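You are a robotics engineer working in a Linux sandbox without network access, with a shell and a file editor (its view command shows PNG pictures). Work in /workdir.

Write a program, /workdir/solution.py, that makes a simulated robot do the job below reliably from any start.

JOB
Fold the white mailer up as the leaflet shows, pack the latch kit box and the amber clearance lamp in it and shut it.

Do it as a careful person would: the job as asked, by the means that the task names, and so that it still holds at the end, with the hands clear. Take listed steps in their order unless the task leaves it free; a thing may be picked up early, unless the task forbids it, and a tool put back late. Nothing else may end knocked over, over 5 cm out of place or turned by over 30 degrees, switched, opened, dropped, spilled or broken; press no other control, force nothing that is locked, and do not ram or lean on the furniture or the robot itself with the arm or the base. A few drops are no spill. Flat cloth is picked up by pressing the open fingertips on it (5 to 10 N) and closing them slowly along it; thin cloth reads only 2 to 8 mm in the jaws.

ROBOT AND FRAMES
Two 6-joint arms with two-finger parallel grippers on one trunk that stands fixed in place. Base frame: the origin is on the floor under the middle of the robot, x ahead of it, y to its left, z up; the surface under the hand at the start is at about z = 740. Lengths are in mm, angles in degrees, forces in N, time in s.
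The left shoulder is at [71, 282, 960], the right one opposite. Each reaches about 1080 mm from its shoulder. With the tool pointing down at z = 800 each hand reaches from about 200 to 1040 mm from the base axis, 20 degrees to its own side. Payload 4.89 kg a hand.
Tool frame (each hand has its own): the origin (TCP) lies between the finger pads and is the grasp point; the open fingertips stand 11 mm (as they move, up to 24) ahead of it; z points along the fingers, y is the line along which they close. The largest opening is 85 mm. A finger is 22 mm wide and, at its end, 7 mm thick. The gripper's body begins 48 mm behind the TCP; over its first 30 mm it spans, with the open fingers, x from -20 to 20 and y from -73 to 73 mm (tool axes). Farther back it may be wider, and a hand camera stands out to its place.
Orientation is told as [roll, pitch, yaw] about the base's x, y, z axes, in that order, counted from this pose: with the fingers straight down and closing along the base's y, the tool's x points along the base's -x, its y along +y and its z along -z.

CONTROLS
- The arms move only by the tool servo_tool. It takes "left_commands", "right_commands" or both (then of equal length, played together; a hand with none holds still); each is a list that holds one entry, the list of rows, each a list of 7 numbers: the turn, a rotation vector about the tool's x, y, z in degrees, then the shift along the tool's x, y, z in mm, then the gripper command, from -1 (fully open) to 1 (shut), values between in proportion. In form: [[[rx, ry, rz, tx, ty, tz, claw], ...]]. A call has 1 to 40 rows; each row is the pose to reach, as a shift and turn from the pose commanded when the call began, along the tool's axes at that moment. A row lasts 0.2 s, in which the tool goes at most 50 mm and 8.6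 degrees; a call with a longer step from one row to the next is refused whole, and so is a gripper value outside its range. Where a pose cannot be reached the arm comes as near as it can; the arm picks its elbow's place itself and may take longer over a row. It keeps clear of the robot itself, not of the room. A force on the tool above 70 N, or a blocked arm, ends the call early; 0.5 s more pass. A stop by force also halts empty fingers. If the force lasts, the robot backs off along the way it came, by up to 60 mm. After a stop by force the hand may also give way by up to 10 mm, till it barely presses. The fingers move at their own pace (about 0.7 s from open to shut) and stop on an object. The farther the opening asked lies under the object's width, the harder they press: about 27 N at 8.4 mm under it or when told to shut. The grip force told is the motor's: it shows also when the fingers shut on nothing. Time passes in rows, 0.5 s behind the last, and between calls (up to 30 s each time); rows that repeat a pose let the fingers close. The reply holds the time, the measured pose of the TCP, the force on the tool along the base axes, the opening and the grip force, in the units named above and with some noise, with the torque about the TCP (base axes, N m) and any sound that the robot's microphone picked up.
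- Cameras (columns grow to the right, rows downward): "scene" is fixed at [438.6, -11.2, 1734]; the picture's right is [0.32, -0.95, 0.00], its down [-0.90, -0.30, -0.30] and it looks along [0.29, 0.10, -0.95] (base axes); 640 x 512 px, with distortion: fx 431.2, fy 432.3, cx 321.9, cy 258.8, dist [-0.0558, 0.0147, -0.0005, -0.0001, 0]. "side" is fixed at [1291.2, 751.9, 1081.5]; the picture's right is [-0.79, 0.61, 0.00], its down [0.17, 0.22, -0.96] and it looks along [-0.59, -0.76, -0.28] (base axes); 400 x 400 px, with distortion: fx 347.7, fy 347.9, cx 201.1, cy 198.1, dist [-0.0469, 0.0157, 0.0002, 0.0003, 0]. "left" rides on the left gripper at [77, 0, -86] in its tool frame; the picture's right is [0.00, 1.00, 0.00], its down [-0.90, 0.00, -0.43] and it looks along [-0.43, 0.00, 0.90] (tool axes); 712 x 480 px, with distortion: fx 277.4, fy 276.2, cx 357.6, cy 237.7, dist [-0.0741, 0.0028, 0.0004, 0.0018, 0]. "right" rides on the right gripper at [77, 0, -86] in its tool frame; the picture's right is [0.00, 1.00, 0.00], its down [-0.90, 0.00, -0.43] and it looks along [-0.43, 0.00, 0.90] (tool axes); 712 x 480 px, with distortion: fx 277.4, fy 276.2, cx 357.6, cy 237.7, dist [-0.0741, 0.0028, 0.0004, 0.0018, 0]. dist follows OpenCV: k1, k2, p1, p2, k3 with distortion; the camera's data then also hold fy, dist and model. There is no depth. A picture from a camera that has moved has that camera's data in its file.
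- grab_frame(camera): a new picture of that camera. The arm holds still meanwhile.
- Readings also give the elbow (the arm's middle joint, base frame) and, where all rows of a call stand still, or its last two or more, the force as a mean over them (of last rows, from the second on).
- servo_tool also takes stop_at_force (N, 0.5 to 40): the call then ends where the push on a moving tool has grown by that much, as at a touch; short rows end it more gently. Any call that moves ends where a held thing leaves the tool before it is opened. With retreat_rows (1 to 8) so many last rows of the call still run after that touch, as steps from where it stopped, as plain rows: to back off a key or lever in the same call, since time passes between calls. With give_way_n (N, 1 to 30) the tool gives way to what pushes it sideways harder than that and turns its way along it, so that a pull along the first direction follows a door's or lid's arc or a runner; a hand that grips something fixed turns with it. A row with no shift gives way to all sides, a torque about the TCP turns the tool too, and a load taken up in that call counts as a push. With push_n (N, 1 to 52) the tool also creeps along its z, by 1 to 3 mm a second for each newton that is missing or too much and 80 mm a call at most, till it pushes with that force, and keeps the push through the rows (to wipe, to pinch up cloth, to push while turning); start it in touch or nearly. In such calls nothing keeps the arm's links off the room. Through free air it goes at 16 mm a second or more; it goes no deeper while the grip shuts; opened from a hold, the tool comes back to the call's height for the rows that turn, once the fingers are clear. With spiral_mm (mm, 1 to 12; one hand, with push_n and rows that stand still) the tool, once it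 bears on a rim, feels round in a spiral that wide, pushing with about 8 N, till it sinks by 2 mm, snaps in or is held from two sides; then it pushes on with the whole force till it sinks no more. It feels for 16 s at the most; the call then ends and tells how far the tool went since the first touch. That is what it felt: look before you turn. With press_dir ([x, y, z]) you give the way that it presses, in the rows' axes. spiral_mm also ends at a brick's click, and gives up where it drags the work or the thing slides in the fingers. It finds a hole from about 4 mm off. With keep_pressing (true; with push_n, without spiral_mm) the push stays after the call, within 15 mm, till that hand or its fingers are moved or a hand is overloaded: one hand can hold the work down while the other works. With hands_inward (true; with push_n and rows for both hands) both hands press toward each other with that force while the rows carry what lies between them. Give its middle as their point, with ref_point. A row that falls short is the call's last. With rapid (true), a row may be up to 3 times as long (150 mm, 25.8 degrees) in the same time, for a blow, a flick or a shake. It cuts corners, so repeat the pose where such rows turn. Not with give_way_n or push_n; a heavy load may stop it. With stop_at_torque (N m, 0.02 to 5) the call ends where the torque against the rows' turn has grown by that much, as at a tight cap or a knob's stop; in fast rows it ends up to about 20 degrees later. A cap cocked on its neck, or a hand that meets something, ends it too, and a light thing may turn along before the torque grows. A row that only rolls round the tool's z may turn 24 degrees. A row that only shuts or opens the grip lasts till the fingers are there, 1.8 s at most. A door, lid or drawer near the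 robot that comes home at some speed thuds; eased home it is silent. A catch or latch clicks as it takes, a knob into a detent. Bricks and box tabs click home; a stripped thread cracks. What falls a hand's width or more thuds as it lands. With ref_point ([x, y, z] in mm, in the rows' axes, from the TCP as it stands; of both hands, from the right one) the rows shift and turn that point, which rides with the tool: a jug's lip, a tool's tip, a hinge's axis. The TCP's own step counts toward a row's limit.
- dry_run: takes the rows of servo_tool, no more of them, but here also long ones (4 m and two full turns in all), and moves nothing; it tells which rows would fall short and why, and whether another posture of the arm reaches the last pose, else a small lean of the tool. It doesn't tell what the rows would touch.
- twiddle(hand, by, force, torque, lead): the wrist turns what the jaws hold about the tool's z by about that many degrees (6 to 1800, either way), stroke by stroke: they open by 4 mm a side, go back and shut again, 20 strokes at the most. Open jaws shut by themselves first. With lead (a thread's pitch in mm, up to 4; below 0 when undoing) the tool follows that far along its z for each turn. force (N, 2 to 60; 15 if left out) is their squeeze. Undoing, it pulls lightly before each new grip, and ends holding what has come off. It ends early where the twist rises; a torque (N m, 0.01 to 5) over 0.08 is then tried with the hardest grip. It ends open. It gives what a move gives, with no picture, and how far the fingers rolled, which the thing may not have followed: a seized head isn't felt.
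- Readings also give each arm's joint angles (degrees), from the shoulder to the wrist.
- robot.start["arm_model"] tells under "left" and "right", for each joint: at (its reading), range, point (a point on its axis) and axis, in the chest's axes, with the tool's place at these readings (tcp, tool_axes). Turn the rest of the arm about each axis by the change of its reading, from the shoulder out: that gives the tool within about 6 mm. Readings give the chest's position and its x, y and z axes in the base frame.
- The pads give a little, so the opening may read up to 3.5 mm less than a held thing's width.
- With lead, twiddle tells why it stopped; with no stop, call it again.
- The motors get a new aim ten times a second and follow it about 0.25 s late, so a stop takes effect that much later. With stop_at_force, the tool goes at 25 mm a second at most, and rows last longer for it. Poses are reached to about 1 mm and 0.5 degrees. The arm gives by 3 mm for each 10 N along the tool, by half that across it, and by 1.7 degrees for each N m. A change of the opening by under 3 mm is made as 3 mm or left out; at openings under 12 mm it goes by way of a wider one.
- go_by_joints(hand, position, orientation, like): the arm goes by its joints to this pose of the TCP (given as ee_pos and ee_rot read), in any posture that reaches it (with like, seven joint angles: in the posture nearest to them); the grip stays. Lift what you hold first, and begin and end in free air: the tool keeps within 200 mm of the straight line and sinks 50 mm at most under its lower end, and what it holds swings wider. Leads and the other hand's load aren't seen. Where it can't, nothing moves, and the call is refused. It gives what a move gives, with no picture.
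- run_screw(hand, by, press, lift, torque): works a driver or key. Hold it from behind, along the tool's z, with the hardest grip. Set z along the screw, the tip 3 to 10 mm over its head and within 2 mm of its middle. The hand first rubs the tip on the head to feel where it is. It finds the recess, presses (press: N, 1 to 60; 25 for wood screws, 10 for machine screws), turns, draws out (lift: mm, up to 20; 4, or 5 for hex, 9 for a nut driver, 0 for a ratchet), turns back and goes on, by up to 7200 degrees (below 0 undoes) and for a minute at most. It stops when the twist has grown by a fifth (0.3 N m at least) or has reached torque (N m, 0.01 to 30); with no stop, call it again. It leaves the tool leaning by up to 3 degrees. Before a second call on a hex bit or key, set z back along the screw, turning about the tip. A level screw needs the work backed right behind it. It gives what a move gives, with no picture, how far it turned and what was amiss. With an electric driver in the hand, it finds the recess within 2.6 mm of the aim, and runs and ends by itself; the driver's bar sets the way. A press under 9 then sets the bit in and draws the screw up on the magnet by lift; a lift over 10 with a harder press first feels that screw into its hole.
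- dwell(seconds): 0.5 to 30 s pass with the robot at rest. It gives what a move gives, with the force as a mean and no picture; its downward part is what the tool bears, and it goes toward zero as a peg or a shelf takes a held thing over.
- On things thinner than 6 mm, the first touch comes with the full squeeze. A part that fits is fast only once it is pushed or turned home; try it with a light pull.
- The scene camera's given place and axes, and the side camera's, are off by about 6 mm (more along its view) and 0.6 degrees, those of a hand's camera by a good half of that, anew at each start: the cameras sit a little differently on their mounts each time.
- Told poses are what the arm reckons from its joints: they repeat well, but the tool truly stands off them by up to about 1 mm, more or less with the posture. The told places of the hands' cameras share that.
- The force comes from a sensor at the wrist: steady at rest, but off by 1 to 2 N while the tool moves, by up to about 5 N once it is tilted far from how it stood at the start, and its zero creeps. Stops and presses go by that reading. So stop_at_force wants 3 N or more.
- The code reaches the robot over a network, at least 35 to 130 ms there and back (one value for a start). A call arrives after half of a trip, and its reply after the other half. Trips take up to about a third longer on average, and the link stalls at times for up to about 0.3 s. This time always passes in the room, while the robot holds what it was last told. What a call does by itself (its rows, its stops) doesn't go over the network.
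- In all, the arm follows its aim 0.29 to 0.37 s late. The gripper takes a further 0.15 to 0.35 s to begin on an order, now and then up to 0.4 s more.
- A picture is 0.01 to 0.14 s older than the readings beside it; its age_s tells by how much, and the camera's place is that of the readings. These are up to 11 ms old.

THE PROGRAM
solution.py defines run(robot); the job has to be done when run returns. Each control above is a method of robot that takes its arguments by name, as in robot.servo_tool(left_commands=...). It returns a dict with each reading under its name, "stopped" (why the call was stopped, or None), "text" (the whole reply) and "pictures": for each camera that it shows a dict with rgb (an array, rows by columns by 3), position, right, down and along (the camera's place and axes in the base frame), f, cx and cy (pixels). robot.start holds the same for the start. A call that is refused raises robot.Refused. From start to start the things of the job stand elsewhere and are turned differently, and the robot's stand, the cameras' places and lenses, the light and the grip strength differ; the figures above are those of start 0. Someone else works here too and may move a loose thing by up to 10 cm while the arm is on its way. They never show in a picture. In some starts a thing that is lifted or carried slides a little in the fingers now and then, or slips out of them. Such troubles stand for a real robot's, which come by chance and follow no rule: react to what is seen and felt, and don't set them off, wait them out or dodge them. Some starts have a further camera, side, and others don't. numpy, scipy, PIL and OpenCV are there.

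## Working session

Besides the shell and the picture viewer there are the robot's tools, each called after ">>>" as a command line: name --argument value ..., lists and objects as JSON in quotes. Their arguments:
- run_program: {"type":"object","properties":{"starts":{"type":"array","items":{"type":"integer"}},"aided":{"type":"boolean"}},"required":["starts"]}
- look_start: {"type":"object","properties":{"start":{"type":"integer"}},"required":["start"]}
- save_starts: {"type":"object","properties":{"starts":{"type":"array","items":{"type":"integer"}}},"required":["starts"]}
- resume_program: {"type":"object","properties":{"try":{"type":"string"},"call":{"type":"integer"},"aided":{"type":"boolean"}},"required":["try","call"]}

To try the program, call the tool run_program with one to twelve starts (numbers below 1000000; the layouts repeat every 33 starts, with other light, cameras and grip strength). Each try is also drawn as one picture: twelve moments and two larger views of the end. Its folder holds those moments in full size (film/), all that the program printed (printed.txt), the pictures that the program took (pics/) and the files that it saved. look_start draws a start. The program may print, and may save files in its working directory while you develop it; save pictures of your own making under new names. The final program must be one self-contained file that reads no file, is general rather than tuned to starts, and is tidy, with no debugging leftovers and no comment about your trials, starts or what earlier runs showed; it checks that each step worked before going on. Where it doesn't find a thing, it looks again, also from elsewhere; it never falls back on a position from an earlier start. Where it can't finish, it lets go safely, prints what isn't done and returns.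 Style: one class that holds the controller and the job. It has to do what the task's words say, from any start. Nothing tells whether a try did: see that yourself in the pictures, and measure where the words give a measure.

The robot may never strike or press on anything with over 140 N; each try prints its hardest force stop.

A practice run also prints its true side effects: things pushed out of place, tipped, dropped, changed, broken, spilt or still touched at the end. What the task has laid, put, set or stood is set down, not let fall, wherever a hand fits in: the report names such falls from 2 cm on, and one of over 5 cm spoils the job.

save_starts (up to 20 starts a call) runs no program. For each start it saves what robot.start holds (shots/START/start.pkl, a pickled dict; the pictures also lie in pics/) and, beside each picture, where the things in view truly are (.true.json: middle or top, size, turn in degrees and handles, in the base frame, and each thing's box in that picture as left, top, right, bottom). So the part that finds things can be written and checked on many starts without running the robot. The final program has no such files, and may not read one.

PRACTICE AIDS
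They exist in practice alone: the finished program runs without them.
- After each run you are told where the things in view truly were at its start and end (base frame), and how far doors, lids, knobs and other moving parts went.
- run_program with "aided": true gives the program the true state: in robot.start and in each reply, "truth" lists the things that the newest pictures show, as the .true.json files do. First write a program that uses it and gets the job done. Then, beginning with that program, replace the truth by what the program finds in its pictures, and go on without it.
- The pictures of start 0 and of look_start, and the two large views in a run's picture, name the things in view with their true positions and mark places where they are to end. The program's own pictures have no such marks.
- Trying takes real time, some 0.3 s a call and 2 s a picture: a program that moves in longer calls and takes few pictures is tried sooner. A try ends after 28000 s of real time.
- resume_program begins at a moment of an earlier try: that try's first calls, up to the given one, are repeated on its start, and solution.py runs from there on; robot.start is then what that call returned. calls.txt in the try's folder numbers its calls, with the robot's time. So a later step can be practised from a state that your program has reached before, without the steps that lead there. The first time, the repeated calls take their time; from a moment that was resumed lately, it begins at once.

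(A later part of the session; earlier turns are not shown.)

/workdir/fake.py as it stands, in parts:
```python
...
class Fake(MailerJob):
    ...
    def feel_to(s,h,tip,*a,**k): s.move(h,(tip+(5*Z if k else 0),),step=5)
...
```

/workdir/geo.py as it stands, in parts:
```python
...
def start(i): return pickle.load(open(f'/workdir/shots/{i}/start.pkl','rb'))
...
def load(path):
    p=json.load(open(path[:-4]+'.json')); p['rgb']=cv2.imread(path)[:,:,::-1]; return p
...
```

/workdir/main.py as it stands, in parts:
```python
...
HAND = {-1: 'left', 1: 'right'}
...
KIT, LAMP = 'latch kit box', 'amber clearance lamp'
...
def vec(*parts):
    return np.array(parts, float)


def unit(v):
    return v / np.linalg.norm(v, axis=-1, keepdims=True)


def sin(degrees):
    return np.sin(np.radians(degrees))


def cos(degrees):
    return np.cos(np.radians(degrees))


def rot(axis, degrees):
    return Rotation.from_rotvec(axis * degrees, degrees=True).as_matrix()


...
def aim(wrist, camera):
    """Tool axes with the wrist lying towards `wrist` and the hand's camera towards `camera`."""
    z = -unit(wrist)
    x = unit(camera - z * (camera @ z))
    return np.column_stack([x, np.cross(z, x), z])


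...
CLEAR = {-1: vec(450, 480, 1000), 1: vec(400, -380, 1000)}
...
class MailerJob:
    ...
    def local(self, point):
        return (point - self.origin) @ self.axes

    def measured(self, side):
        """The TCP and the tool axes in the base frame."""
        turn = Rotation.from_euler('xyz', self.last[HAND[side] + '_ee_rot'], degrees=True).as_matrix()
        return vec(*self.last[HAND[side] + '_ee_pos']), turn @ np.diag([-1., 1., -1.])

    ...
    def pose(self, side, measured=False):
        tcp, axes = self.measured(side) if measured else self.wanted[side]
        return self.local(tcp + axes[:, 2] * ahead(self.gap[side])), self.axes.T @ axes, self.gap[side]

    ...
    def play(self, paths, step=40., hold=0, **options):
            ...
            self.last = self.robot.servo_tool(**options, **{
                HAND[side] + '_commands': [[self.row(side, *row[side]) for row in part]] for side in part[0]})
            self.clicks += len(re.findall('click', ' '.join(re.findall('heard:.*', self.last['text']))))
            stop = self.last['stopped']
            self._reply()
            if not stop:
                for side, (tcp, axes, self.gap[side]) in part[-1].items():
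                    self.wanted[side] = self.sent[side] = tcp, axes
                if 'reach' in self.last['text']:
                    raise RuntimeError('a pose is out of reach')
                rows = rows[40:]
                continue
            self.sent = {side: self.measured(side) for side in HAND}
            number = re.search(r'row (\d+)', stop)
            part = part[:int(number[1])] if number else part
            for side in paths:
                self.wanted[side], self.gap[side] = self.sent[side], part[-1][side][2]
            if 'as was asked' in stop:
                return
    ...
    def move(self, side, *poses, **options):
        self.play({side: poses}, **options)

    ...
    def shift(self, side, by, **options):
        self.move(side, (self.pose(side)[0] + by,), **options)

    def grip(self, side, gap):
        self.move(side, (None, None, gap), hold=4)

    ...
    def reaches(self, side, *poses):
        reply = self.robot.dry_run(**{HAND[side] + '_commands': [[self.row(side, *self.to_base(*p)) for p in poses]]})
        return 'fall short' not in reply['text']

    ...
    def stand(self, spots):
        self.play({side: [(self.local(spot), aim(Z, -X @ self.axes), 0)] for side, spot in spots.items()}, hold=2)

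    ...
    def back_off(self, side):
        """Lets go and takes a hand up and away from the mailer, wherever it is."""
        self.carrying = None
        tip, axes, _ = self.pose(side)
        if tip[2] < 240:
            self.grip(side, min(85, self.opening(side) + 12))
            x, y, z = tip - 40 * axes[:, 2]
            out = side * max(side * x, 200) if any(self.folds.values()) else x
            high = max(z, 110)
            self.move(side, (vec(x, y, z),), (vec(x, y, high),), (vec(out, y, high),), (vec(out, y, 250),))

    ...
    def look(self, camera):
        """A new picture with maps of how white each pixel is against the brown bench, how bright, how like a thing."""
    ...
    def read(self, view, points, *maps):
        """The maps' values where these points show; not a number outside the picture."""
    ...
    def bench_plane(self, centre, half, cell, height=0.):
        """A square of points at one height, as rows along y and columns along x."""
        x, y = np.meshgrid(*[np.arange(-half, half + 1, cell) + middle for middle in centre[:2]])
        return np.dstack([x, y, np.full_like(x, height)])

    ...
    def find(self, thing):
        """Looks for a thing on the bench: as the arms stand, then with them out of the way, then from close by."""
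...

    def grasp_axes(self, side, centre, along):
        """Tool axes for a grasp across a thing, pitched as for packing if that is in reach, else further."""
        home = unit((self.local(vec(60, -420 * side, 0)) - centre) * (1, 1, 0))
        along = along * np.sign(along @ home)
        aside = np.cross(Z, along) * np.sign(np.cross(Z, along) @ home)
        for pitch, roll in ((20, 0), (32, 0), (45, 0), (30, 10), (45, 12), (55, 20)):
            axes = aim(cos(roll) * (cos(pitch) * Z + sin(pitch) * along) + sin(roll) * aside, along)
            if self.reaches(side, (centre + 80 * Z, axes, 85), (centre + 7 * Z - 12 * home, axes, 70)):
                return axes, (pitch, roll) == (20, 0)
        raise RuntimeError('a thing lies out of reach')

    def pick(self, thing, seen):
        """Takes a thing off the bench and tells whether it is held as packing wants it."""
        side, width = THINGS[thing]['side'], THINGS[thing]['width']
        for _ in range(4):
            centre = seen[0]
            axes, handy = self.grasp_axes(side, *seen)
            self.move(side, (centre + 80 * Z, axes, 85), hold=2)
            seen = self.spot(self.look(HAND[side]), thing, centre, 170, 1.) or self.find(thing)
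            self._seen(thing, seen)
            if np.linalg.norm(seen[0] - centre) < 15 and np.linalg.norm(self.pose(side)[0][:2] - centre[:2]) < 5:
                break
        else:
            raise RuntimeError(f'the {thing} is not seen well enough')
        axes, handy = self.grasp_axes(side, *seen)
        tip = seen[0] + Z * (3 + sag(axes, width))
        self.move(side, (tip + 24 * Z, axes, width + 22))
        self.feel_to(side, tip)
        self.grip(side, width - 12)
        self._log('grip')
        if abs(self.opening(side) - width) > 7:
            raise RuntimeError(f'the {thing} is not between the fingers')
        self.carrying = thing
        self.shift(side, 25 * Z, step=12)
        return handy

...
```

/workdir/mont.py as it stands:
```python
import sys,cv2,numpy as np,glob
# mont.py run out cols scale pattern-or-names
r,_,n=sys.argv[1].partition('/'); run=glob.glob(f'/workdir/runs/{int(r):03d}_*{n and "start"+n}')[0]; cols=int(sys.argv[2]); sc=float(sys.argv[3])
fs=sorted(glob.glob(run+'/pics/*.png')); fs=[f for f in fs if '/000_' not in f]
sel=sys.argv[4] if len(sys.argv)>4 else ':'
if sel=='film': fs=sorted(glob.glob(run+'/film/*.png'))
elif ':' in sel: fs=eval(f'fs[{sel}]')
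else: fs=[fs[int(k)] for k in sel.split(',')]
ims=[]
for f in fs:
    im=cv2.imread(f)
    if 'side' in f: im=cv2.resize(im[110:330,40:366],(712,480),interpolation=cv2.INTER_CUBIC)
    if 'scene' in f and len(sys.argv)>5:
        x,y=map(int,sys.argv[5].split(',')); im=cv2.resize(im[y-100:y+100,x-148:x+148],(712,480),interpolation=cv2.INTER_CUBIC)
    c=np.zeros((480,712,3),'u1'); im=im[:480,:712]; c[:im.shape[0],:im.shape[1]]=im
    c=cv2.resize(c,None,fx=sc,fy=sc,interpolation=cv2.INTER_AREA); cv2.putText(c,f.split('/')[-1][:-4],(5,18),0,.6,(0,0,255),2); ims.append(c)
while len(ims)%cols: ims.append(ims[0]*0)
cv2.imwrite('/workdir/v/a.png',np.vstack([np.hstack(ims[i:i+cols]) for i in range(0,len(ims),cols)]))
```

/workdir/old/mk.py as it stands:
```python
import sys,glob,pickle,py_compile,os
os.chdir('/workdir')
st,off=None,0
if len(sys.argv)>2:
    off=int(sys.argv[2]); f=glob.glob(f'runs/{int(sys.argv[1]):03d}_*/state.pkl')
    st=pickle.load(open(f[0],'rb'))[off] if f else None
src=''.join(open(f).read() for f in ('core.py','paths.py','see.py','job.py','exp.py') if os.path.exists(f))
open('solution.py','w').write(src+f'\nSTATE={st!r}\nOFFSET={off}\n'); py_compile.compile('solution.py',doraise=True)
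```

```bash
cd /workdir && python3 - <<'E'
s=open('main.py').read()
old="""                if 'reach' in self.last['text']:
                    raise RuntimeError('a pose is out of reach')
"""
new="""                short = [side for side in HAND if f'{HAND[side]} hand out of reach' in self.last['text']]
                for side in short:
                    self.wanted[side] = self.sent[side] = self.measured(side)
                if short:
                    raise RuntimeError('a pose is out of reach')
"""
assert old in s; s=s.replace(old,new)
open('main.py','w').write(s)
E
grep -h "reach" runs/*/dev.txt runs/*/printed.txt 2>/dev/null | grep '\*\*' | sed 's/[0-9.]\+/N/g' | sort | uniq -c | sort -rn | head -20
for n in 1161 1196 1231; do echo "---- $n"; grep -n -B14 -A14 "FAILED" runs/069_start$n/dev.txt | cut -c1-250; done
```

```text
     12    ** left hand out of reach, approached as far as the arm can: row N (row N: joint N at its end (N is at the shoulder); short by N mm and N degrees)
      4    ** right hand out of reach, approached as far as the arm can: row N (row N: the arm would meet the robot's body; short by N mm and N degrees)
      1    ** right hand out of reach, approached as far as the arm can: row N (row N: the arm would meet the other arm; short by N mm and N degrees)
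      1    ** left hand out of reach, approached as far as the arm can: row N (row N: the arm would meet the other arm; short by N mm and N degrees)
---- 1161
106-   down l [-92.7 -15.2  62.4] F[-6.3  0.6 22.2] g52.8 r [ 81.  -20.4  11.4] F[ 3.  -1.6  2.5] g31.2 
107-   shut l [-92.4 -15.2  62.5] F[-6.2  0.9 22. ] g52.8 r [ 92.3 -20.3  13.7] F[9.3 0.4 3.2] g9.2 
108-   scan right outer wall: 87.0 lead 56 true None RWtop=78/93
109-   ** heard: click, click
110-   home l [-93.2 -15.7  62.3] F[-5.2  1.7 21.1] g52.8 r [ 86.  -20.2  65.4] F[ 0.9 -3.3 23.4] g0.0 
111-   scan right outer wall: 87.0 lead 54 true None 
112-== pack the latch kit box #419 t=781
113-   !! stopped in row 3 (left hand): the held thing left the tool; the commanded pose is now the measured one
114-   seen latch kit box (array([-442.,  313.]), np.float64(140.2)) true (array([-443.3,  314.2,    9. ]), np.float64(140.0), 0)
115-   grip l [-442.   313.4   14.4] F[ 0.2 -0.8  0.9] g48.8 
116-   !! stopped in row 10 (left hand): the held thing left the tool; the commanded pose is now the measured one
117-Trouble: stopped in row 10 (left hand): the held thing left the tool; the commanded pose is now the measured one
118-   at play:239 < move:246 < lay_down:999 < fetch:1021 < pack:1042 < safely:1203
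119-   trouble l [-290.5  129.7   39.5] F[ 0.8 -0.1 -0.1] g36.0 
120:  FAILED pack ('latch kit box',)
121-   fit [672.2  -3.3] -103.8 moved [-0.2  2.1  0.2] n 224/0 sd 0.51 
122-   seen latch kit box (array([-323.5,  170.8]), np.float64(102.5)) true (array([-323.8,  172.5,    9. ]), np.float64(101.8), 0)
123-   grip l [-323.2  170.9    6.8] F[ 0.6  0.2 -0.1] g48.0 
124-   overhang 46
125-   down l [-18.1   3.5  10.1] F[ 0.6  0.5 -0.1] g48.0 
126-   seen latch kit box (array([-19. ,   5.5]), np.float64(90.0)) true (array([-18.2,   4.2,  12. ]), np.float64(89.8), 0)
127-   held r [ 94.8 -12.8  63.6] F[ 6.4 -0.9 23.3] g52.4 
128-   on top l [-19.1   4.9  24.2] F[-0.8 -0.4  6.9] g0.0 r [ 94.9 -12.7  63.6] F[ 5.5 -0.2 22.5] g52.0 
129-   dragged l [-42.2   3.5  23.9] F[ 4.9 -0.6  7.6] g0.0 r [ 94.8 -12.6  63.6] F[ 5.  -0.1 22.6] g52.0 
130-   !! stopped in row 3 (right hand): the held thing left the tool; the commanded pose is now the measured one
131-   seen latch kit box (array([-39.7,   4.1]), np.float64(88.2)) true (array([-38.6,   3. ,  12. ]), np.float64(87.8), 0)
132-== pack the amber clearance lamp #502 t=901
133-   seen amber clearance lamp (array([ 171.7, -232.9]), np.float64(146.1)) true (array([ 172.8, -233.4,    9. ]), np.float64(145.8), 0)
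134-   grip r [ 171.  -234.     6.9] F[0.9 1.5 0. ] g36.0 
---- 1196
86-   held l [-15.  -16.5   3.2] F[-2.3 -7.4 29.8] g0.0 
87-   edge -1.3 0.2 0.0
88-   edge l [-15.  -16.2   3.1] F[-2.7 -6.1 29. ] g0.0 r [230.   -1.1   0.2] F[8.  1.7 0.1] g0.0 
89-   arc l [-15.2 -16.1   3.1] F[-3.2 -5.8 28.8] g0.0 r [194.7  -1.   54.5] F[ 2.3 -1.1  0.7] g0.0 
90-   scan right inner wall: 25.0 lead 43 true None RFear=86/83
91-== raise the right wall #352 t=672
92-   held l [-95.2 -12.5  62.6] F[-2.9 -1.6 24.2] g49.7 
93-   under l [-96.5 -14.9  62.6] F[-2.4 -1.8 24. ] g49.7 r [205.  -19.7   6.8] F[ 0.1 -0.7 -0.6] g0.0 
94-   over l [-96.5 -14.9  62.5] F[-2.6 -1.3 24.1] g49.7 r [119.5 -20.4 112.4] F[ 0.5 -0.5 -0.3] g0.0 
95-   outer l [-97.  -14.8  62.5] F[-3.2 -1.6 23.8] g49.7 r [ 98.1 -20.8  55.2] F[ 1.4 -0.5 -1.4] g0.0 
96-   top l [-106.1  -12.1   63.5] F[-26.    2.7  22.4] g53.3 r [ 88.4 -20.7  68.5] F[35.3 -3.2  6. ] g0.0 
97-   fit [681.7  26.4] -105.9 moved [-4.6  1.9 -1.3] n 440/5 sd 0.31 ERR [-0.7  0.5] 0.3
98-   scan right outer wall: 37.5 lead -3 true None RWtop=7/28
99-   scan right outer wall: 37.5 lead -3 true None RWtop=7/28
100:  FAILED raise_side (1,)
101-   under l [-90.6 -17.1  63.9] F[ 0.1  2.1 25.4] g52.4 r [206.3 -20.8   8.3] F[-0.5 -1.  -0.7] g0.0 
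102-   over l [-90.7 -17.1  63.9] F[-0.1  1.9 25.3] g52.4 r [120.3 -20.4 113.4] F[-1.  -1.3 -1.2] g0.0 
103-   outer l [-90.9 -17.3  63.8] F[-0.6  1.5 25.1] g52.7 r [ 98.7 -20.   55.7] F[ 0.2 -0.9 -1. ] g0.0 
104-   top l [-94.3 -17.2  63.3] F[-8.8  1.5 25. ] g52.7 r [ 78.5 -18.8  71.5] F[ 3.6 -0.7  5.9] g0.0 
105-   fit [681.8  29.1] -105.6 moved [-2.4 -0.5  0.5] n 429/1 sd 0.32 ERR [-0.1 -0.1] 0.2
106-   scan right outer wall: 47.5 lead 94 true None RWtop=21/28
107-== lock the right wall #396 t=774
108-   before l [-91.3 -15.9  63.2] F[-7.7  1.3 25.3] g53.3 r [201.6 -27.6 100.7] F[-1.5 -0.9  0.4] g48.1 
109-   caught l [-91.  -16.   63.4] F[-6.7  1.8 24.9] g52.7 r [124.1 -20.3  56.4] F[-0.2 -0.7  1.7] g48.4 
110-   up l [-90.9 -16.   63.4] F[-6.3  1.7 24.8] g52.7 r [ 73. -20.  62.] F[0.9 0.1 1.9] g48.1 
111-   !! stopped in row 20 (right hand): the held thing left the tool; the commanded pose is now the measured one
112-   down l [-90.5 -14.8  63.7] F[-5.6  1.2 27.7] g52.7 r [ 81.1 -19.7  12.8] F[0.3 0.8 2.6] g30.1 
113-   shut l [-90.2 -14.8  63.7] F[-4.8  1.3 27.5] g52.7 r [ 91.8 -19.9  14.5] F[6.4 1.  3.1] g9.2 
114-   scan right outer wall: 87.0 lead 53 true None RWtop=79/93
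---- 1231
27-   mounts [-3.55, -3.74, 0.61, -0.1, 0.36, 0.3] [2.14, -2.92, 3.63, 0.02, -0.06, -0.13] [-4.19, -1.81, 1.08, 0.1, -0.25, 0.01] 739.7233242235584
28-== raise the back wall #95 t=142
29-   held r [40.  88.3  8.4] F[ 1.5 -6.4 24.4] g0.0 
30-   edge -2.5 0.0 0.0
31-   edge l [ -35.2 -120.7    0.3] F[-1.7 -7.1  3. ] g0.0 r [40.  89.4  8.5] F[ 0.3 -3.  23.3] g0.0 
32-   arc l [-35.4 -41.4 142.7] F[-2.3 -6.   5.6] g0.0 r [40.2 91.2  8.5] F[-0.5  1.7 22.4] g0.0 
33-   scan back wall: 20.0 lead 179 true 19.3 
34-   over l [  0.1 -44.4   7.1] F[-0.6 -1.4 22.8] g0.0 r [50.1 15.3 30.7] F[ 1.1 11.3 25.9] g0.0 
35-   scan back wall: 90.0 lead 245 true 90.2 
36-== bend the front wall #147 t=247
37-   held l [-45.  -16.5  10.3] F[ 3.1 -6.2 34.1] g0.0 
38-Trouble: the finger does not find the edge of the card
39-   at break_crease:728 < break_front_wall:786 < safely:1203
40-   trouble l [-45.4 -15.8  10.5] F[ 2.5 -3.  32.9] g0.0 r [ -24.2 -110.1    2.4] F[-0.4 -2.5  4. ] g0.0 
41:  FAILED break_front_wall ()
42-   fit [678.1  40.1] -105.5 moved [-1.9 -0.8 -0.2] n 329/0 sd 0.28 
43-   held l [-45.6 -16.5  10.5] F[ 2.7 -6.6 34.1] g0.0 
44-   edge -5.4 -0.5 0.0
45-   edge l [-46.2 -14.2  10.4] F[ 0.8  0.8 31. ] g0.0 r [ -23.5 -118.3    0.2] F[  0.2 -11.2   0. ] g0.0 
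46-   arc l [-46.2 -13.6  10.4] F[-0.   2.  30.4] g0.0 r [-23.8 -86.2  54.3] F[ 1.6 -6.9  3.8] g0.0 
47-   fit [682.2  40.1] -104.7 moved [-0.8  3.9  0.8] n 468/0 sd 0.24 ERR [-0.1  0.2] 0.2
48-   scan front wall: 27.5 lead 236 true 27.1 
49-== raise the front wall #228 t=373
50-   held l [-184.     1.7    7.3] F[ 2.8 -3.2 28.9] g68.8 
51-   over l [-184.1    2.1    7.3] F[ 2.5 -1.6 27.2] g68.8 r [-51.2 -15.5  30. ] F[ 3.6 -7.5 19.9] g0.0 
52-   fit [683.6  40. ] -104.0 moved [-0.2  2.6  0.6] n 587/0 sd 0.21 ERR [ 0.3 -0.1] 0.2
53-   scan front wall: 87.5 lead 142 true None LFear=-12/-18 RFear=-12/-18
54-== fold the right back ear #253 t=425
55-   over l [-184.3    1.4    7. ] F[ 2.5 -2.3 28.9] g68.8 r [61.8 28.2 26.9] F[-0.4 -3.2  1.2] g0.0 
```

```bash
cd /workdir && python3 - <<'E'
s=open('main.py').read()
old=s[s.index("    def grasp_axes("):s.index("    def pick(")]
new='''    def grasp_axes(self, side, centre, along):
        """Tool axes for a grasp across a thing, pitched as for packing if that is in reach, else more or less."""
        home = unit((self.local(vec(60, -420 * side, 0)) - centre) * (1, 1, 0))
        along = along * np.sign(along @ home)
        aside = np.cross(Z, along) * np.sign(np.cross(Z, along) @ home)
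        tips = [centre + height * Z + margin * home for height, margin in ((80, 0), (80, 20), (7, 20), (7, -12))]
        for pitch, roll in ((20, 0), (32, 0), (45, 0), (0, 0), (-15, 0), (30, 10), (45, 12), (55, 20), (-15, -12)):
            axes = aim(cos(roll) * (cos(pitch) * Z + sin(pitch) * along) + sin(roll) * aside, along)
            if self.reaches(side, *[(tip, axes, 70) for tip in tips]):
                return axes, (pitch, roll) == (20, 0)
        raise RuntimeError('a thing lies out of reach')

'''
s=s.replace(old,new)
old="""            x, y, z = tip - 40 * axes[:, 2]
"""
new="""            back = tip - 40 * axes[:, 2]
            x, y, z = back if self.reaches(side, (back, axes, self.gap[side])) else tip
"""
assert old in s; s=s.replace(old,new)
open('main.py','w').write(s)
E
awk 'length>120 && !/self\._/' main.py; python3 mk.py 69/1127 "pack the amber" to="pack the amber"
```

```text
resume 069_start1127 453 pack the amber clearance lamp
```

>>> resume_program --try "069_start1127" --call 453 --aided true

```text
start 1127: the program ran to its end; ended at 865 s after 61 calls; force stops 0; side effects: none; picture: runs/070_start1127/film.png
truly, at the start (base frame, mm): white mailer middle [750.0, 62.0, 741.0], turned -152.0 degrees; latch kit box middle [987.0, 317.0, 749.0], turned -139.0 degrees; white mailer inside top [752.0, 58.0, 743.0], turned -152.0 degrees; amber clearance lamp middle [558.0, -171.0, 749.0], turned -153.0 degrees; white mailer front wall middle [710.0, 137.0, 741.0], turned to 0.0 degrees (shut 90.0, open 0.0); white mailer left front ear middle [811.0, 189.0, 741.0], turned to -0.0 degrees (shut 90.0, open 0.0); white mailer right inner wall middle [578.0, -29.0, 741.0], turned to 0.0 degrees (shut 90.0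, open 0.0); white mailer right front ear middle [610.0, 83.0, 741.0], turned to -0.0 degrees (shut 90.0, open 0.0); white mailer right wall top middle [608.0, -13.0, 741.0], turned to 0.0 degrees (shut 90.0, open 0.0); white mailer right back ear middle [689.0, -66.0, 741.0], turned to 0.0 degrees (shut 90.0, open 0.0); white mailer right outer wall middle [639.0, 3.0, 741.0], turned to -0.0 degrees (shut 90.0, open 0.0); white mailer right lid wing middle [736.0, -137.0, 741.0], turned to 0.0 degrees (shut 90.0, open 0.0); white mailer left outer wall middle [860.0, 120.0, 741.0], turned to -0.0 degrees (shut 90.0, open 0.0); brown bullet plug middle [656.0, -372.0, 746.0], turned 45.0 degrees; white mailer left wall top middle [891.0, 137.0, 741.0], turned to 0.0 degrees (shut 90.0, open 0.0); brown bullet plug middle [634.0, -395.0, 746.0], turned 45.0 degrees
truly, at the end (base frame, mm): white mailer middle [666.0, 0.0, 741.0], turned -105.0 degrees; latch kit box middle [679.0, 39.0, 752.0], turned 167.0 degrees; white mailer inside top [670.0, -1.0, 743.0], turned -105.0 degrees; amber clearance lamp middle [664.0, -24.0, 752.0], turned 165.0 degrees; white mailer right lid wing middle [698.0, -117.0, 857.0], turned to 0.9 degrees (shut 90.0, open 0.0); white mailer left lid wing middle [752.0, 86.0, 857.0], turned to 1.1 degrees (shut 90.0, open 0.0); white mailer right wall top middle [643.0, -87.0, 804.0], turned to 93.8 degrees (shut 90.0, open 0.0); white mailer left wall top middle [690.0, 87.0, 804.0], turned to 93.2 degrees (shut 90.0, open 0.0); white mailer right front ear middle [613.0, -79.0, 772.0], turned to 89.5 degrees (shut 90.0, open 0.0); white mailer left front ear middle [660.0, 95.0, 772.0], turned to 89.5 degrees (shut 90.0, open 0.0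); white mailer right outer wall middle [642.0, -90.0, 773.0], turned to 89.6 degrees (shut 90.0, open 0.0); white mailer left outer wall middle [690.0, 90.0, 773.0], turned to 89.6 degrees (shut 90.0, open 0.0); white mailer right inner wall middle [644.0, -83.0, 773.0], turned to 85.6 degrees (shut 90.0, open 0.0); white mailer left inner wall middle [689.0, 83.0, 773.0], turned to 86.2 degrees (shut 90.0, open 0.0); white mailer right back ear middle [672.0, -95.0, 772.0], turned to 89.5 degrees (shut 90.0, open 0.0); white mailer left back ear middle [719.0, 79.0, 772.0], turned to 89.5 degrees (shut 90.0, open 0.0)
truly, parts that move: white mailer front wall turns from 90 (shut) to 0 (open) degrees: 0 at the start, 0 to 151.1 on the way, 89.4 at the end; white mailer left front ear turns from 90 (shut) to 0 (open) degrees: -0 at the start, -38.5 to 146.4 on the way, 89.5 at the end; white mailer right inner wall turns from 90 (shut) to 0 (open) degrees: 0 at the start, 0 to 101.3 on the way, 85.6 at the end; white mailer right front ear turns from 90 (shut) to 0 (open) degrees: -0 at the start, -38.5 to 144.8 on the way, 89.5 at the end; white mailer right wall top turns from 90 (shut) to 0 (open) degrees: 0 at the start, 0 to 98.2 on the way, 93.8 at the end; white mailer right back ear turns from 90 (shut) to 0 (open) degrees: 0 at the start, -47.5 to 148.7 on the way, 89.5 at the end; white mailer right outer wall turns from 90 (shut) to 0 (open) degrees: -0 at the start, -0 to 90.6 on the way, 89.6 at the end; white mailer right lid wing turns from 90 (shut) to 0 (open) degrees: 0 at the start, -0.1 to 1.5 on the way, 0.9 at the end
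Trouble: the amber clearance lamp is not between the fingers
  FAILED pack ('amber clearance lamp',)
The mailer is folded, packed and shut.
```

```bash
cd /workdir && cut -c1-220 runs/070_start1127/dev.txt
cat > x_near.py <<'E'

class Near(Dev):
    """lay the lamp at several near places, and fetch it back"""
    def plan(self):
        steps = []
        for p, turn in (((250, -270), 0), ((200, -305), 50), ((270, -200), -60), ((110, -285), 85), ((245, -275), -85)):
            steps += [(f'away {p}', self.away, p, turn), (f'back {p}', self.clear_lamp)]
        return steps
    def away(self, p, turn):
        self.pick(LAMP, self.find(LAMP))
        tip, axes, _ = self.pose(1)
        place = vec(*p, 0)
        level = unit(np.cross(axes[:, 1], Z) * np.sign(np.cross(axes[:, 1], Z) @ axes[:, 0]))
        home = unit((self.local(vec(60, -420, 0)) - place) * (1, 1, 0))
        self.move(1, (tip + 5 * Z, aim(Z, level)))
        self.move(1, (place + (tip[2] + 5) * Z, aim(Z, rot(Z, turn) @ home)), step=25)
        self.feel_to(1, place + 7 * Z, 5, slack=30)
        self.carrying = None
        self.grip(1, 60)
        self.shift(1, 90 * Z)
        self.stand(CLEAR)
        return True
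Dev = Near
E
sed -n '/^def run/,$p' dev.py | head -3; python3 mk.py 69/1127 "pack the amber" x=x_near.py tries=2
```

```text
== pack the amber clearance lamp #453 t=796
   seen amber clearance lamp (array([ 176.5, -214.2]), np.float64(145.2)) true (array([ 176.9, -215. ,    9.1]), np.float64(145.0), 0)
   grip r [ 175.7 -213.9    6.7] F[-0.6  0.2  0.6] g23.9 
Trouble: the amber clearance lamp is not between the fingers
   at pick:985 < fetch:1025 < pack:1047 < safely:1208
   trouble r [ 175.7 -213.9    6.7] F[-0.6  0.2  0.6] g23.9 
  FAILED pack ('amber clearance lamp',)
   fit [664.8  -0. ] -105.1 moved [-0.1  0.4 -0.1] n 229/0 sd 0.36 
   seen amber clearance lamp (array([ 267.5, -251.8]), np.float64(146.3)) true (array([ 267.3, -252.8,    9.1]), np.float64(146.1), 0)
   grip r [ 266.7 -251.9    3.1] F[-0.3  0.2  0.3] g35.9 
   down r [ 169.2 -204.5    2.8] F[-0.2  0.5  1.3] g35.9 
   seen amber clearance lamp (array([ 170.1, -204.5]), np.float64(145.2)) true (array([ 170.3, -204.5,    9.1]), np.float64(145.1), 0)
   grip r [ 170.2 -204.4    6.5] F[-0.8 -0.6  0.7] g35.9 
   fit [667.6  -0.5] -104.9 moved [-0.2  2.7  0.2] n 503/0 sd 0.22 ERR [0.1 1.6] 0.1
   overhang 40
   down r [24.3  3.1  9.5] F[-1.1 -0.2  1.7] g35.9 
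   seen amber clearance lamp (array([24. ,  4.5]), np.float64(90.0)) true (array([23.5,  2.9, 12.1]), np.float64(89.9), 0)
The mailer is folded, packed and shut.
== END #514 t=865
def run(robot):
    global CAMS
    CAMS = list(robot.start['pictures']) if not OFFSET else ['side']
resume 069_start1127 453 pack the amber clearance lamp
```

>>> resume_program --try "069_start1127" --call 453 --aided true

```text
start 1127: the program ran to its end; ended at 839 s after 40 calls; force stops 0; side effects: amber clearance lamp was let fall 2 cm into its place; picture: runs/071_start1127/film.png
truly, at the start (base frame, mm): white mailer middle [750.0, 62.0, 741.0], turned -152.0 degrees; latch kit box middle [987.0, 317.0, 749.0], turned -139.0 degrees; white mailer inside top [752.0, 58.0, 743.0], turned -152.0 degrees; amber clearance lamp middle [558.0, -171.0, 749.0], turned -153.0 degrees; white mailer front wall middle [710.0, 137.0, 741.0], turned to 0.0 degrees (shut 90.0, open 0.0); white mailer left front ear middle [811.0, 189.0, 741.0], turned to -0.0 degrees (shut 90.0, open 0.0); white mailer right inner wall middle [578.0, -29.0, 741.0], turned to 0.0 degrees (shut 90.0, open 0.0); white mailer right front ear middle [610.0, 83.0, 741.0], turned to -0.0 degrees (shut 90.0, open 0.0); white mailer right wall top middle [608.0, -13.0, 741.0], turned to 0.0 degrees (shut 90.0, open 0.0); white mailer right back ear middle [689.0, -66.0, 741.0], turned to 0.0 degrees (shut 90.0, open 0.0); white mailer right outer wall middle [639.0, 3.0, 741.0], turned to -0.0 degrees (shut 90.0, open 0.0); white mailer right lid wing middle [736.0, -137.0, 741.0], turned to 0.0 degrees (shut 90.0, open 0.0); white mailer left outer wall middle [860.0, 120.0, 741.0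], turned to -0.0 degrees (shut 90.0, open 0.0); brown bullet plug middle [656.0, -372.0, 746.0], turned 45.0 degrees; white mailer left wall top middle [891.0, 137.0, 741.0], turned to 0.0 degrees (shut 90.0, open 0.0); brown bullet plug middle [634.0, -395.0, 746.0], turned 45.0 degrees
truly, at the end (base frame, mm): white mailer middle [666.0, 0.0, 741.0], turned -105.0 degrees; latch kit box middle [679.0, 39.0, 752.0], turned 167.0 degrees; white mailer inside top [670.0, -1.0, 743.0], turned -105.0 degrees; amber clearance lamp middle [355.0, -196.0, 749.0], turned -132.0 degrees; green bullet plug middle [595.0, -434.0, 746.0], turned 45.0 degrees; green bullet plug middle [617.0, -411.0, 746.0], turned 45.0 degrees; brown bullet plug middle [634.0, -395.0, 746.0], turned 45.0 degrees; brown bullet plug middle [656.0, -372.0, 746.0], turned 45.0 degrees; green test lead middle [696.0, -512.0, 742.0]; white mailer right lid wing middle [698.0, -117.0, 857.0], turned to 0.9 degrees (shut 90.0, open 0.0); white mailer right wall top middle [643.0, -87.0, 804.0], turned to 93.8 degrees (shut 90.0, open 0.0); brown test lead middle [734.0, -473.0, 742.0]
truly, parts that move: white mailer front wall turns from 90 (shut) to 0 (open) degrees: 0 at the start, 0 to 89.4 on the way, 89.4 at the end; white mailer left front ear turns from 90 (shut) to 0 (open) degrees: -0 at the start, -0 to -0 on the way, -0 at the end; white mailer right inner wall turns from 90 (shut) to 0 (open) degrees: 0 at the start, 0 to 85.6 on the way, 85.6 at the end; white mailer right front ear turns from 90 (shut) to 0 (open) degrees: -0 at the start, -0 to -0 on the way, -0 at the end; white mailer right wall top turns from 90 (shut) to 0 (open) degrees: 0 at the start, 0 to 93.8 on the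 way, 93.8 at the end; white mailer right back ear turns from 90 (shut) to 0 (open) degrees: 0 at the start, 0 to 0 on the way, 0 at the end; white mailer right outer wall turns from 90 (shut) to 0 (open) degrees: -0 at the start, -0 to 89.6 on the way, 89.6 at the end; white mailer right lid wing turns from 90 (shut) to 0 (open) degrees: 0 at the start, 0 to 0.9 on the way, 0.9 at the end
Trouble: the amber clearance lamp is not between the fingers
  FAILED away ((250, -270), 0)
Trouble: stopped in row 3 (right hand): the held thing left the tool; the commanded pose is now the measured o
  FAILED away ((250, -270), 0)
Not done: away (250, -270), back (250, -270), away (200, -305), back (200, -305), away (270, -200), back (270,
```

```bash
cd /workdir && cut -c1-220 runs/071_start1127/dev.txt; python3 mont.py 71 3 0.6 -6: 
```

```text
== away (250, -270) #453 t=796
   seen amber clearance lamp (array([ 176.5, -213.8]), np.float64(145.0)) true (array([ 176.9, -215. ,    9.1]), np.float64(145.0), 0)
   grip r [ 175.9 -213.7    6.9] F[-0.7 -0.1  0.4] g23.9 
Trouble: the amber clearance lamp is not between the fingers
   at pick:985 < away:1393 < safely:1208
   trouble r [ 175.9 -213.7    6.9] F[-0.7 -0.1  0.4] g23.9 
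  FAILED away ((250, -270), 0)
   fit [664.8  -0. ] -105.1 moved [-0.1  0.4 -0.1] n 229/0 sd 0.36 
   seen amber clearance lamp (array([ 267.3, -252.4]), np.float64(146.3)) true (array([ 267.3, -252.8,    9.1]), np.float64(146.1), 0)
   grip r [ 266.5 -252.2    3.5] F[0.  0.2 0.3] g35.9 
   !! stopped in row 3 (right hand): the held thing left the tool; the commanded pose is now the measured one
Trouble: stopped in row 3 (right hand): the held thing left the tool; the commanded pose is now the measured one
   at play:242 < move:249 < shift:259 < pick:987 < away:1393 < safely:1208
   trouble r [ 266.8 -252.5   27.9] F[0.2 0.5 0. ] g24.4 
  FAILED away ((250, -270), 0)
Not done: away (250, -270), back (250, -270), away (200, -305), back (200, -305), away (270, -200), back (270, -200), away (110, -285), back (110, -285), away (245, -275), back (245, -275)
== END #486 t=828
```

View /workdir/v/a.png

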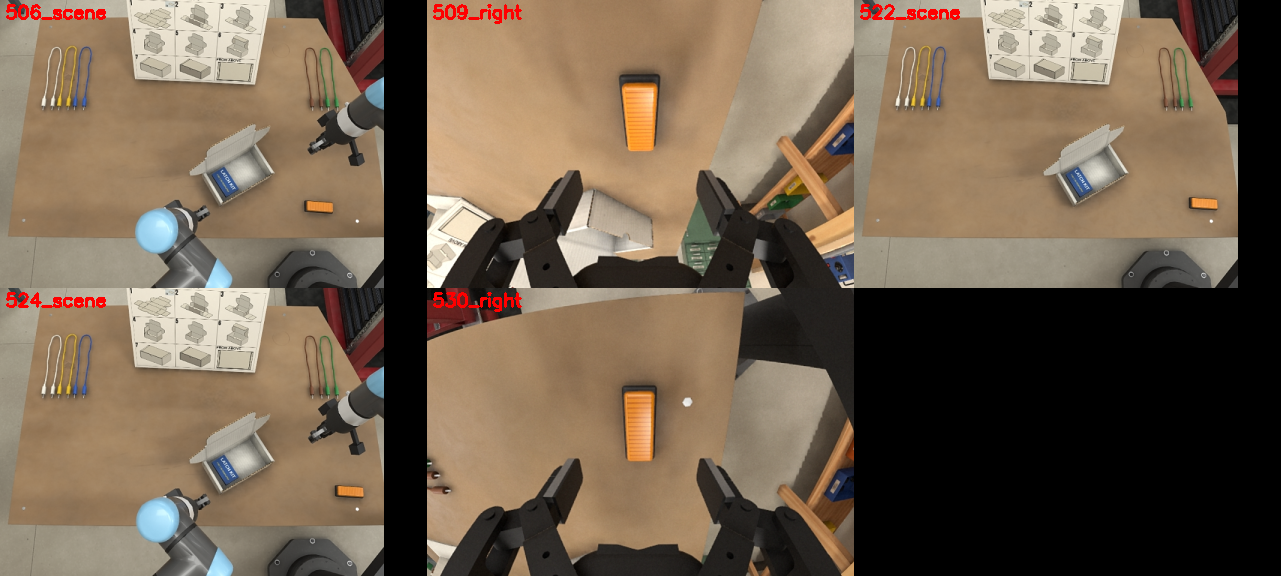

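```bash
cd /workdir && python3 mk.py 69/1127 "pack the amber" x=x_near.py
```

```text
resume 069_start1127 453 pack the amber clearance lamp
```

>>> resume_program --try "069_start1127" --call 453 --aided true

```text
start 1127: the program ran to its end; ended at 1059 s after 231 calls; force stops 0; side effects: ml lamp on the floor; ml lamp was dropped, not set down; picture: runs/072_start1127/film.png
truly, at the start (base frame, mm): white mailer middle [750.0, 62.0, 741.0], turned -152.0 degrees; latch kit box middle [987.0, 317.0, 749.0], turned -139.0 degrees; white mailer inside top [752.0, 58.0, 743.0], turned -152.0 degrees; amber clearance lamp middle [558.0, -171.0, 749.0], turned -153.0 degrees; white mailer front wall middle [710.0, 137.0, 741.0], turned to 0.0 degrees (shut 90.0, open 0.0); white mailer left front ear middle [811.0, 189.0, 741.0], turned to -0.0 degrees (shut 90.0, open 0.0); white mailer right inner wall middle [578.0, -29.0, 741.0], turned to 0.0 degrees (shut 90.0, open 0.0); white mailer right front ear middle [610.0, 83.0, 741.0], turned to -0.0 degrees (shut 90.0, open 0.0); white mailer right wall top middle [608.0, -13.0, 741.0], turned to 0.0 degrees (shut 90.0, open 0.0); white mailer right back ear middle [689.0, -66.0, 741.0], turned to 0.0 degrees (shut 90.0, open 0.0); white mailer right outer wall middle [639.0, 3.0, 741.0], turned to -0.0 degrees (shut 90.0, open 0.0); white mailer right lid wing middle [736.0, -137.0, 741.0], turned to 0.0 degrees (shut 90.0, open 0.0); white mailer left outer wall middle [860.0, 120.0, 741.0], turned to -0.0 degrees (shut 90.0, open 0.0); brown bullet plug middle [656.0, -372.0, 746.0], turned 45.0 degrees; white mailer left wall top middle [891.0, 137.0, 741.0], turned to 0.0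 degrees (shut 90.0, open 0.0); brown bullet plug middle [634.0, -395.0, 746.0], turned 45.0 degrees
truly, at the end (base frame, mm): white mailer middle [666.0, 0.0, 741.0], turned -105.0 degrees; latch kit box middle [679.0, 39.0, 752.0], turned 167.0 degrees; white mailer inside top [670.0, -1.0, 743.0], turned -105.0 degrees; amber clearance lamp middle [354.0, -24.0, 9.0], turned 77.0 degrees; green bullet plug middle [595.0, -434.0, 746.0], turned 45.0 degrees; green bullet plug middle [617.0, -411.0, 746.0], turned 45.0 degrees; brown bullet plug middle [634.0, -395.0, 746.0], turned 45.0 degrees; brown bullet plug middle [656.0, -372.0, 746.0], turned 45.0 degrees; green test lead middle [696.0, -512.0, 742.0]; white mailer right lid wing middle [698.0, -117.0, 857.0], turned to 0.9 degrees (shut 90.0, open 0.0); white mailer right wall top middle [643.0, -87.0, 804.0], turned to 93.8 degrees (shut 90.0, open 0.0); brown test lead middle [734.0, -473.0, 742.0]; white mailer right front ear middle [613.0, -79.0, 772.0], turned to 89.5 degrees (shut 90.0, open 0.0)
truly, parts that move: white mailer front wall turns from 90 (shut) to 0 (open) degrees: 0 at the start, 0 to 89.4 on the way, 89.4 at the end; white mailer left front ear turns from 90 (shut) to 0 (open) degrees: -0 at the start, -0 to -0 on the way, -0 at the end; white mailer right inner wall turns from 90 (shut) to 0 (open) degrees: 0 at the start, 0 to 85.6 on the way, 85.6 at the end; white mailer right front ear turns from 90 (shut) to 0 (open) degrees: -0 at the start, -0 to 89.5 on the way, 89.5 at the end; white mailer right wall top turns from 90 (shut) to 0 (open) degrees: 0 at the start, 0 to 93.8 on the way, 93.8 at the end; white mailer right back ear turns from 90 (shut) to 0 (open) degrees: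 0 at the start, 0 to 89.5 on the way, 89.5 at the end; white mailer right outer wall turns from 90 (shut) to 0 (open) degrees: -0 at the start, -0 to 89.6 on the way, 89.6 at the end; white mailer right lid wing turns from 90 (shut) to 0 (open) degrees: 0 at the start, 0 to 0.9 on the way, 0.9 at the end
Trouble: the amber clearance lamp is not between the fingers
  FAILED away ((250, -270), 0)
Trouble: stopped in row 3 (right hand): the held thing left the tool; the commanded pose is now the measured o
  FAILED away ((270, -200), -60)
Trouble: the amber clearance lamp is not to be seen
  FAILED clear_lamp ()
Trouble: the amber clearance lamp is not to be seen
  FAILED clear_lamp ()
Trouble: the amber clearance lamp is not to be seen
  FAILED clear_lamp ()
Trouble: the amber clearance lamp is no
```

```bash
cd /workdir && cut -c1-220 runs/072_start1127/dev.txt | head -70; cat > bench.py <<'E'
import pickle,numpy as np,cv2
exec(open('main.py').read())
for i in range(0,33,1):
    S=pickle.load(open(f'shots/{i}/start.pkl','rb'))
    class R: start=S
    R.grab_frame=staticmethod(lambda camera: S)
    j=MailerJob(R); j.origin=vec(0,0,740); j.yaw=0
    v=j.look('scene')
    pl=j.bench_plane(vec(700,0),700,4.)
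    t,b=j.read(v,pl,'tint','bright')
    free=np.uint8((np.abs(t-1)<0.2)&(b>0.4))
    # front edge: min x of the bench for some y
    out=[]
    for y in (-350,-250,-150,-50,50,150,250):
        r=int((y+700)/4); row=cv2.morphologyEx(free[r-2:r+3],cv2.MORPH_OPEN,np.ones((3,7)))[2]
        out.append(int(pl[r,np.argmax(row),0]))
    print(i,out)
E
python3 bench.py
```

```text
== away (250, -270) #453 t=796
   seen amber clearance lamp (array([ 176.5, -213.8]), np.float64(145.0)) true (array([ 176.9, -215. ,    9.1]), np.float64(145.0), 0)
   grip r [ 175.8 -213.8    6.7] F[-0.9  0.1  0.7] g23.9 
Trouble: the amber clearance lamp is not between the fingers
   at pick:985 < away:1393 < safely:1208
   trouble r [ 175.8 -213.8    6.7] F[-0.9  0.1  0.7] g23.9 
  FAILED away ((250, -270), 0)
   fit [664.9  -0. ] -105.1 moved [-0.1  0.4 -0.1] n 230/0 sd 0.36 
   seen amber clearance lamp (array([ 267.7, -252. ]), np.float64(146.3)) true (array([ 267.3, -252.8,    9.1]), np.float64(146.1), 0)
   grip r [ 266.9 -251.9    3.3] F[-0.3 -0.2  0.2] g35.9 
== back (250, -270) #492 t=838
   seen amber clearance lamp (array([ 248.8, -269.7]), np.float64(146.0)) true (array([ 249.2, -270.1,    9.1]), np.float64(146.1), 0)
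   grip l [-407.1 -332.8  259.6] F[ 0.6 -0.4 -0.5] g0.0 r [ 248.2 -269.8    2.8] F[-0.4  0.2  0. ] g35.9 
   down l [-407.1 -332.8  259.6] F[ 0.5 -0.4 -0.8] g0.0 r [ 165.4 -217.9    2.3] F[-0.3  0.1  1.4] g35.9 
== away (200, -305) #514 t=857
   seen amber clearance lamp (array([ 165.8, -217.6]), np.float64(147.3)) true (array([ 166. , -219.1,    9.1]), np.float64(147.1), 0)
   grip l [-406.8 -332.6  260.1] F[ 0.2 -0.1 -0.7] g0.0 r [ 166.2 -217.2    6.6] F[-0.8 -0.3  1.3] g35.9 
== back (200, -305) #529 t=879
   seen amber clearance lamp (array([ 201.4, -300.2]), np.float64(21.6)) true (array([ 201.5, -300.6,    9.1]), np.float64(22.1), 0)
   grip l [-406.9 -332.6  260.1] F[ 0.3 -0.  -0.4] g0.0 r [ 202.4 -300.8    6.9] F[ 0.2 -0.5  0.6] g35.9 
   down l [-406.8 -332.5  260.1] F[ 0.7 -0.1 -1. ] g0.0 r [ 166.  -218.1    7.2] F[-0.5 -0.1  1.4] g35.9 
== away (270, -200) #545 t=900
   seen amber clearance lamp (array([ 165.5, -217.1]), np.float64(147.1)) true (array([ 165.7, -218.1,    9.1]), np.float64(147.1), 0)
   grip l [-407.6 -332.8  260.2] F[ 1.  -0.  -0.6] g0.0 r [ 165.9 -218.     5.8] F[-0.9 -0.6  0.7] g35.9 
   !! stopped in row 3 (right hand): the held thing left the tool; the commanded pose is now the measured one
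Trouble: stopped in row 3 (right hand): the held thing left the tool; the commanded pose is now the measured one
   at play:242 < move:249 < shift:259 < pick:987 < away:1393 < safely:1208
   trouble l [-407.6 -332.7  260.2] F[ 0.6 -0.4 -0.7] g0.0 r [ 166.  -217.8   31.2] F[-0.5 -0.3  0.2] g23.9 
  FAILED away ((270, -200), -60)
   fit [664.8   0. ] -105.1 moved [-0.   0.6  0. ] n 230/0 sd 0.36 
   seen amber clearance lamp (array([ 166.6, -217.7]), np.float64(149.6)) true (array([ 166.6, -217.9,    9.1]), np.float64(149.1), 0)
   grip r [ 167.  -217.9    7. ] F[-0.6 -0.4  0.2] g35.9 
== back (270, -200) #576 t=941
   seen amber clearance lamp (array([ 270. , -197.8]), np.float64(76.4)) true (array([ 269.8, -197.2,    9.1]), np.float64(77.1), 0)
   grip l [-407.  -332.2  260.1] F[ 0.9 -0.4 -0.5] g0.0 r [ 269.7 -197.1    6.8] F[-1.1 -0.1  0. ] g35.9 
   down l [-406.9 -332.2  260.1] F[ 0.7 -0.5 -0.4] g0.0 r [ 165.8 -217.4    6.8] F[-0.5  0.3  2. ] g35.9 
== away (110, -285) #592 t=961
   seen amber clearance lamp (array([ 164.8, -216.1]), np.float64(147.0)) true (array([ 165.4, -217.2,    9.1]), np.float64(147.1), 0)
   grip l [-407.3 -333.   260. ] F[ 0.8 -0.2 -0.1] g0.0 r [ 165.4 -216.5    6.9] F[-0.6 -0.3  1.1] g35.9 
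   ** heard: thud
== back (110, -285) #607 t=985
Trouble: the amber clearance lamp is not to be seen
   at find:633 < clear_lamp:666 < safely:1208
   trouble l [-407.5 -332.4  259.5] F[1.1 0.2 0. ] g0.0 r [ 436.  -154.6  259.4] F[-0.3  1.   0.6] g0.0 
  FAILED clear_lamp ()
   fit [664.8   0. ] -105.1 moved [-0.   0.5  0. ] n 227/0 sd 0.36 
Trouble: the amber clearance lamp is not to be seen
   at find:633 < clear_lamp:666 < safely:1208
   trouble l [-407.1 -332.4  259.3] F[ 1.1 -0.4 -0.3] g0.0 r [ 435.7 -154.7  259.1] F[-0.4  0.4  0.4] g0.0 
  FAILED clear_lamp ()
   fit [664.8   0. ] -105.1 moved [-0.1  0.5 -0. ] n 229/0 sd 0.36 
Trouble: the amber clearance lamp is not to be seen
   at find:633 < clear_lamp:666 < safely:1208
   trouble l [-407.  -333.3  260. ] F[ 1.2 -0.1 -0.7] g0.0 r [ 436.2 -154.6  259.4] F[-0.8  0.3  0.5] g0.0 
  FAILED clear_lamp ()
   fit [664.9   0. ] -105.2 moved [-0.   0.6 -0. ] n 230/0 sd 0.36 
Trouble: the amber clearance lamp is not to be seen
   at find:633 < clear_lamp:666 < safely:1208
   trouble l [-406.7 -333.   259.4] F[ 1.3 -0.2 -0.3] g0.0 r [ 435.7 -154.5  259.2] F[-0.6 -0.2  0.5] g0.0 
  FAILED clear_lamp ()
   fit [664.8   0.1] -105.1 moved [-0.   0.6  0. ] n 228/0 sd 0.36 
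Trouble: the amber clearance lamp is not to be seen
   at find:633 < clear_lamp:666 < safely:1208
   trouble l [-406.7 -332.5  259.7] F[1.3 0.2 0.2] g0.0 r [ 436.4 -154.3  259.7] F[-0.5 -0.1  0.7] g0.0 
  FAILED clear_lamp ()
Not done: back (110, -285), away (245, -275), back (245, -275)
== END #683 t=1058
0 [744, 276, 256, 352, 452, 552, 860]
1 [336, 236, 252, 352, 448, 548, 652]
2 [416, 316, 216, 276, 372, 472, 912]
3 [340, 256, 260, 360, 460, 560, 664]
4 [436, 340, 240, 260, 360, 460, 560]
5 [352, 272, 268, 340, 440, 536, 636]
6 [488, 388, 284, 344, 440, 940, 992]
7 [364, 264, 248, 344, 444, 520, 628]
8 [332, 232, 244, 340, 440, 544, 644]
9 [340, 240, 228, 328, 428, 532, 632]
10 [660, 236, 252, 352, 448, 552, 652]
11 [532, 328, 228, 272, 372, 472, 572]
12 [408, 308, 240, 276, 376, 480, 940]
13 [340, 240, 252, 348, 448, 548, 648]
14 [328, 228, 248, 348, 452, 544, 648]
15 [352, 248, 244, 344, 440, 884, 640]
16 [656, 332, 244, 292, 392, 492, 596]
17 [376, 256, 264, 360, 456, 552, 652]
18 [416, 316, 256, 276, 372, 472, 572]
19 [320, 220, 260, 356, 452, 556, 656]
20 [356, 256, 228, 328, 424, 880, 636]
21 [492, 260, 236, 336, 436, 536, 988]
22 [488, 384, 284, 356, 452, 552, 652]
23 [320, 220, 260, 356, 452, 940, 660]
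24 [576, 376, 276, 284, 384, 480, 584]
25 [408, 224, 224, 324, 428, 524, 916]
26 [544, 308, 208, 264, 360, 460, 888]
27 [316, 220, 252, 352, 448, 916, 952]
28 [524, 228, 264, 364, 456, 556, 924]
29 [548, 392, 292, 212, 312, 408, 508]
30 [468, 368, 264, 348, 444, 544, 1028]
31 [444, 248, 240, 344, 440, 944, 864]
32 [644, 264, 244, 344, 444, 544, 880]
```

```bash
cd /workdir && python3 mk.py final && awk 'length>120' solution.py; cp main.py old/main_073.py; cp solution.py old/solution_073.py; python3 -m pyflakes solution.py 2>&1 | head; wc -l solution.py
```

```text
python3.13: No module named pyflakes
1186 solution.py
```

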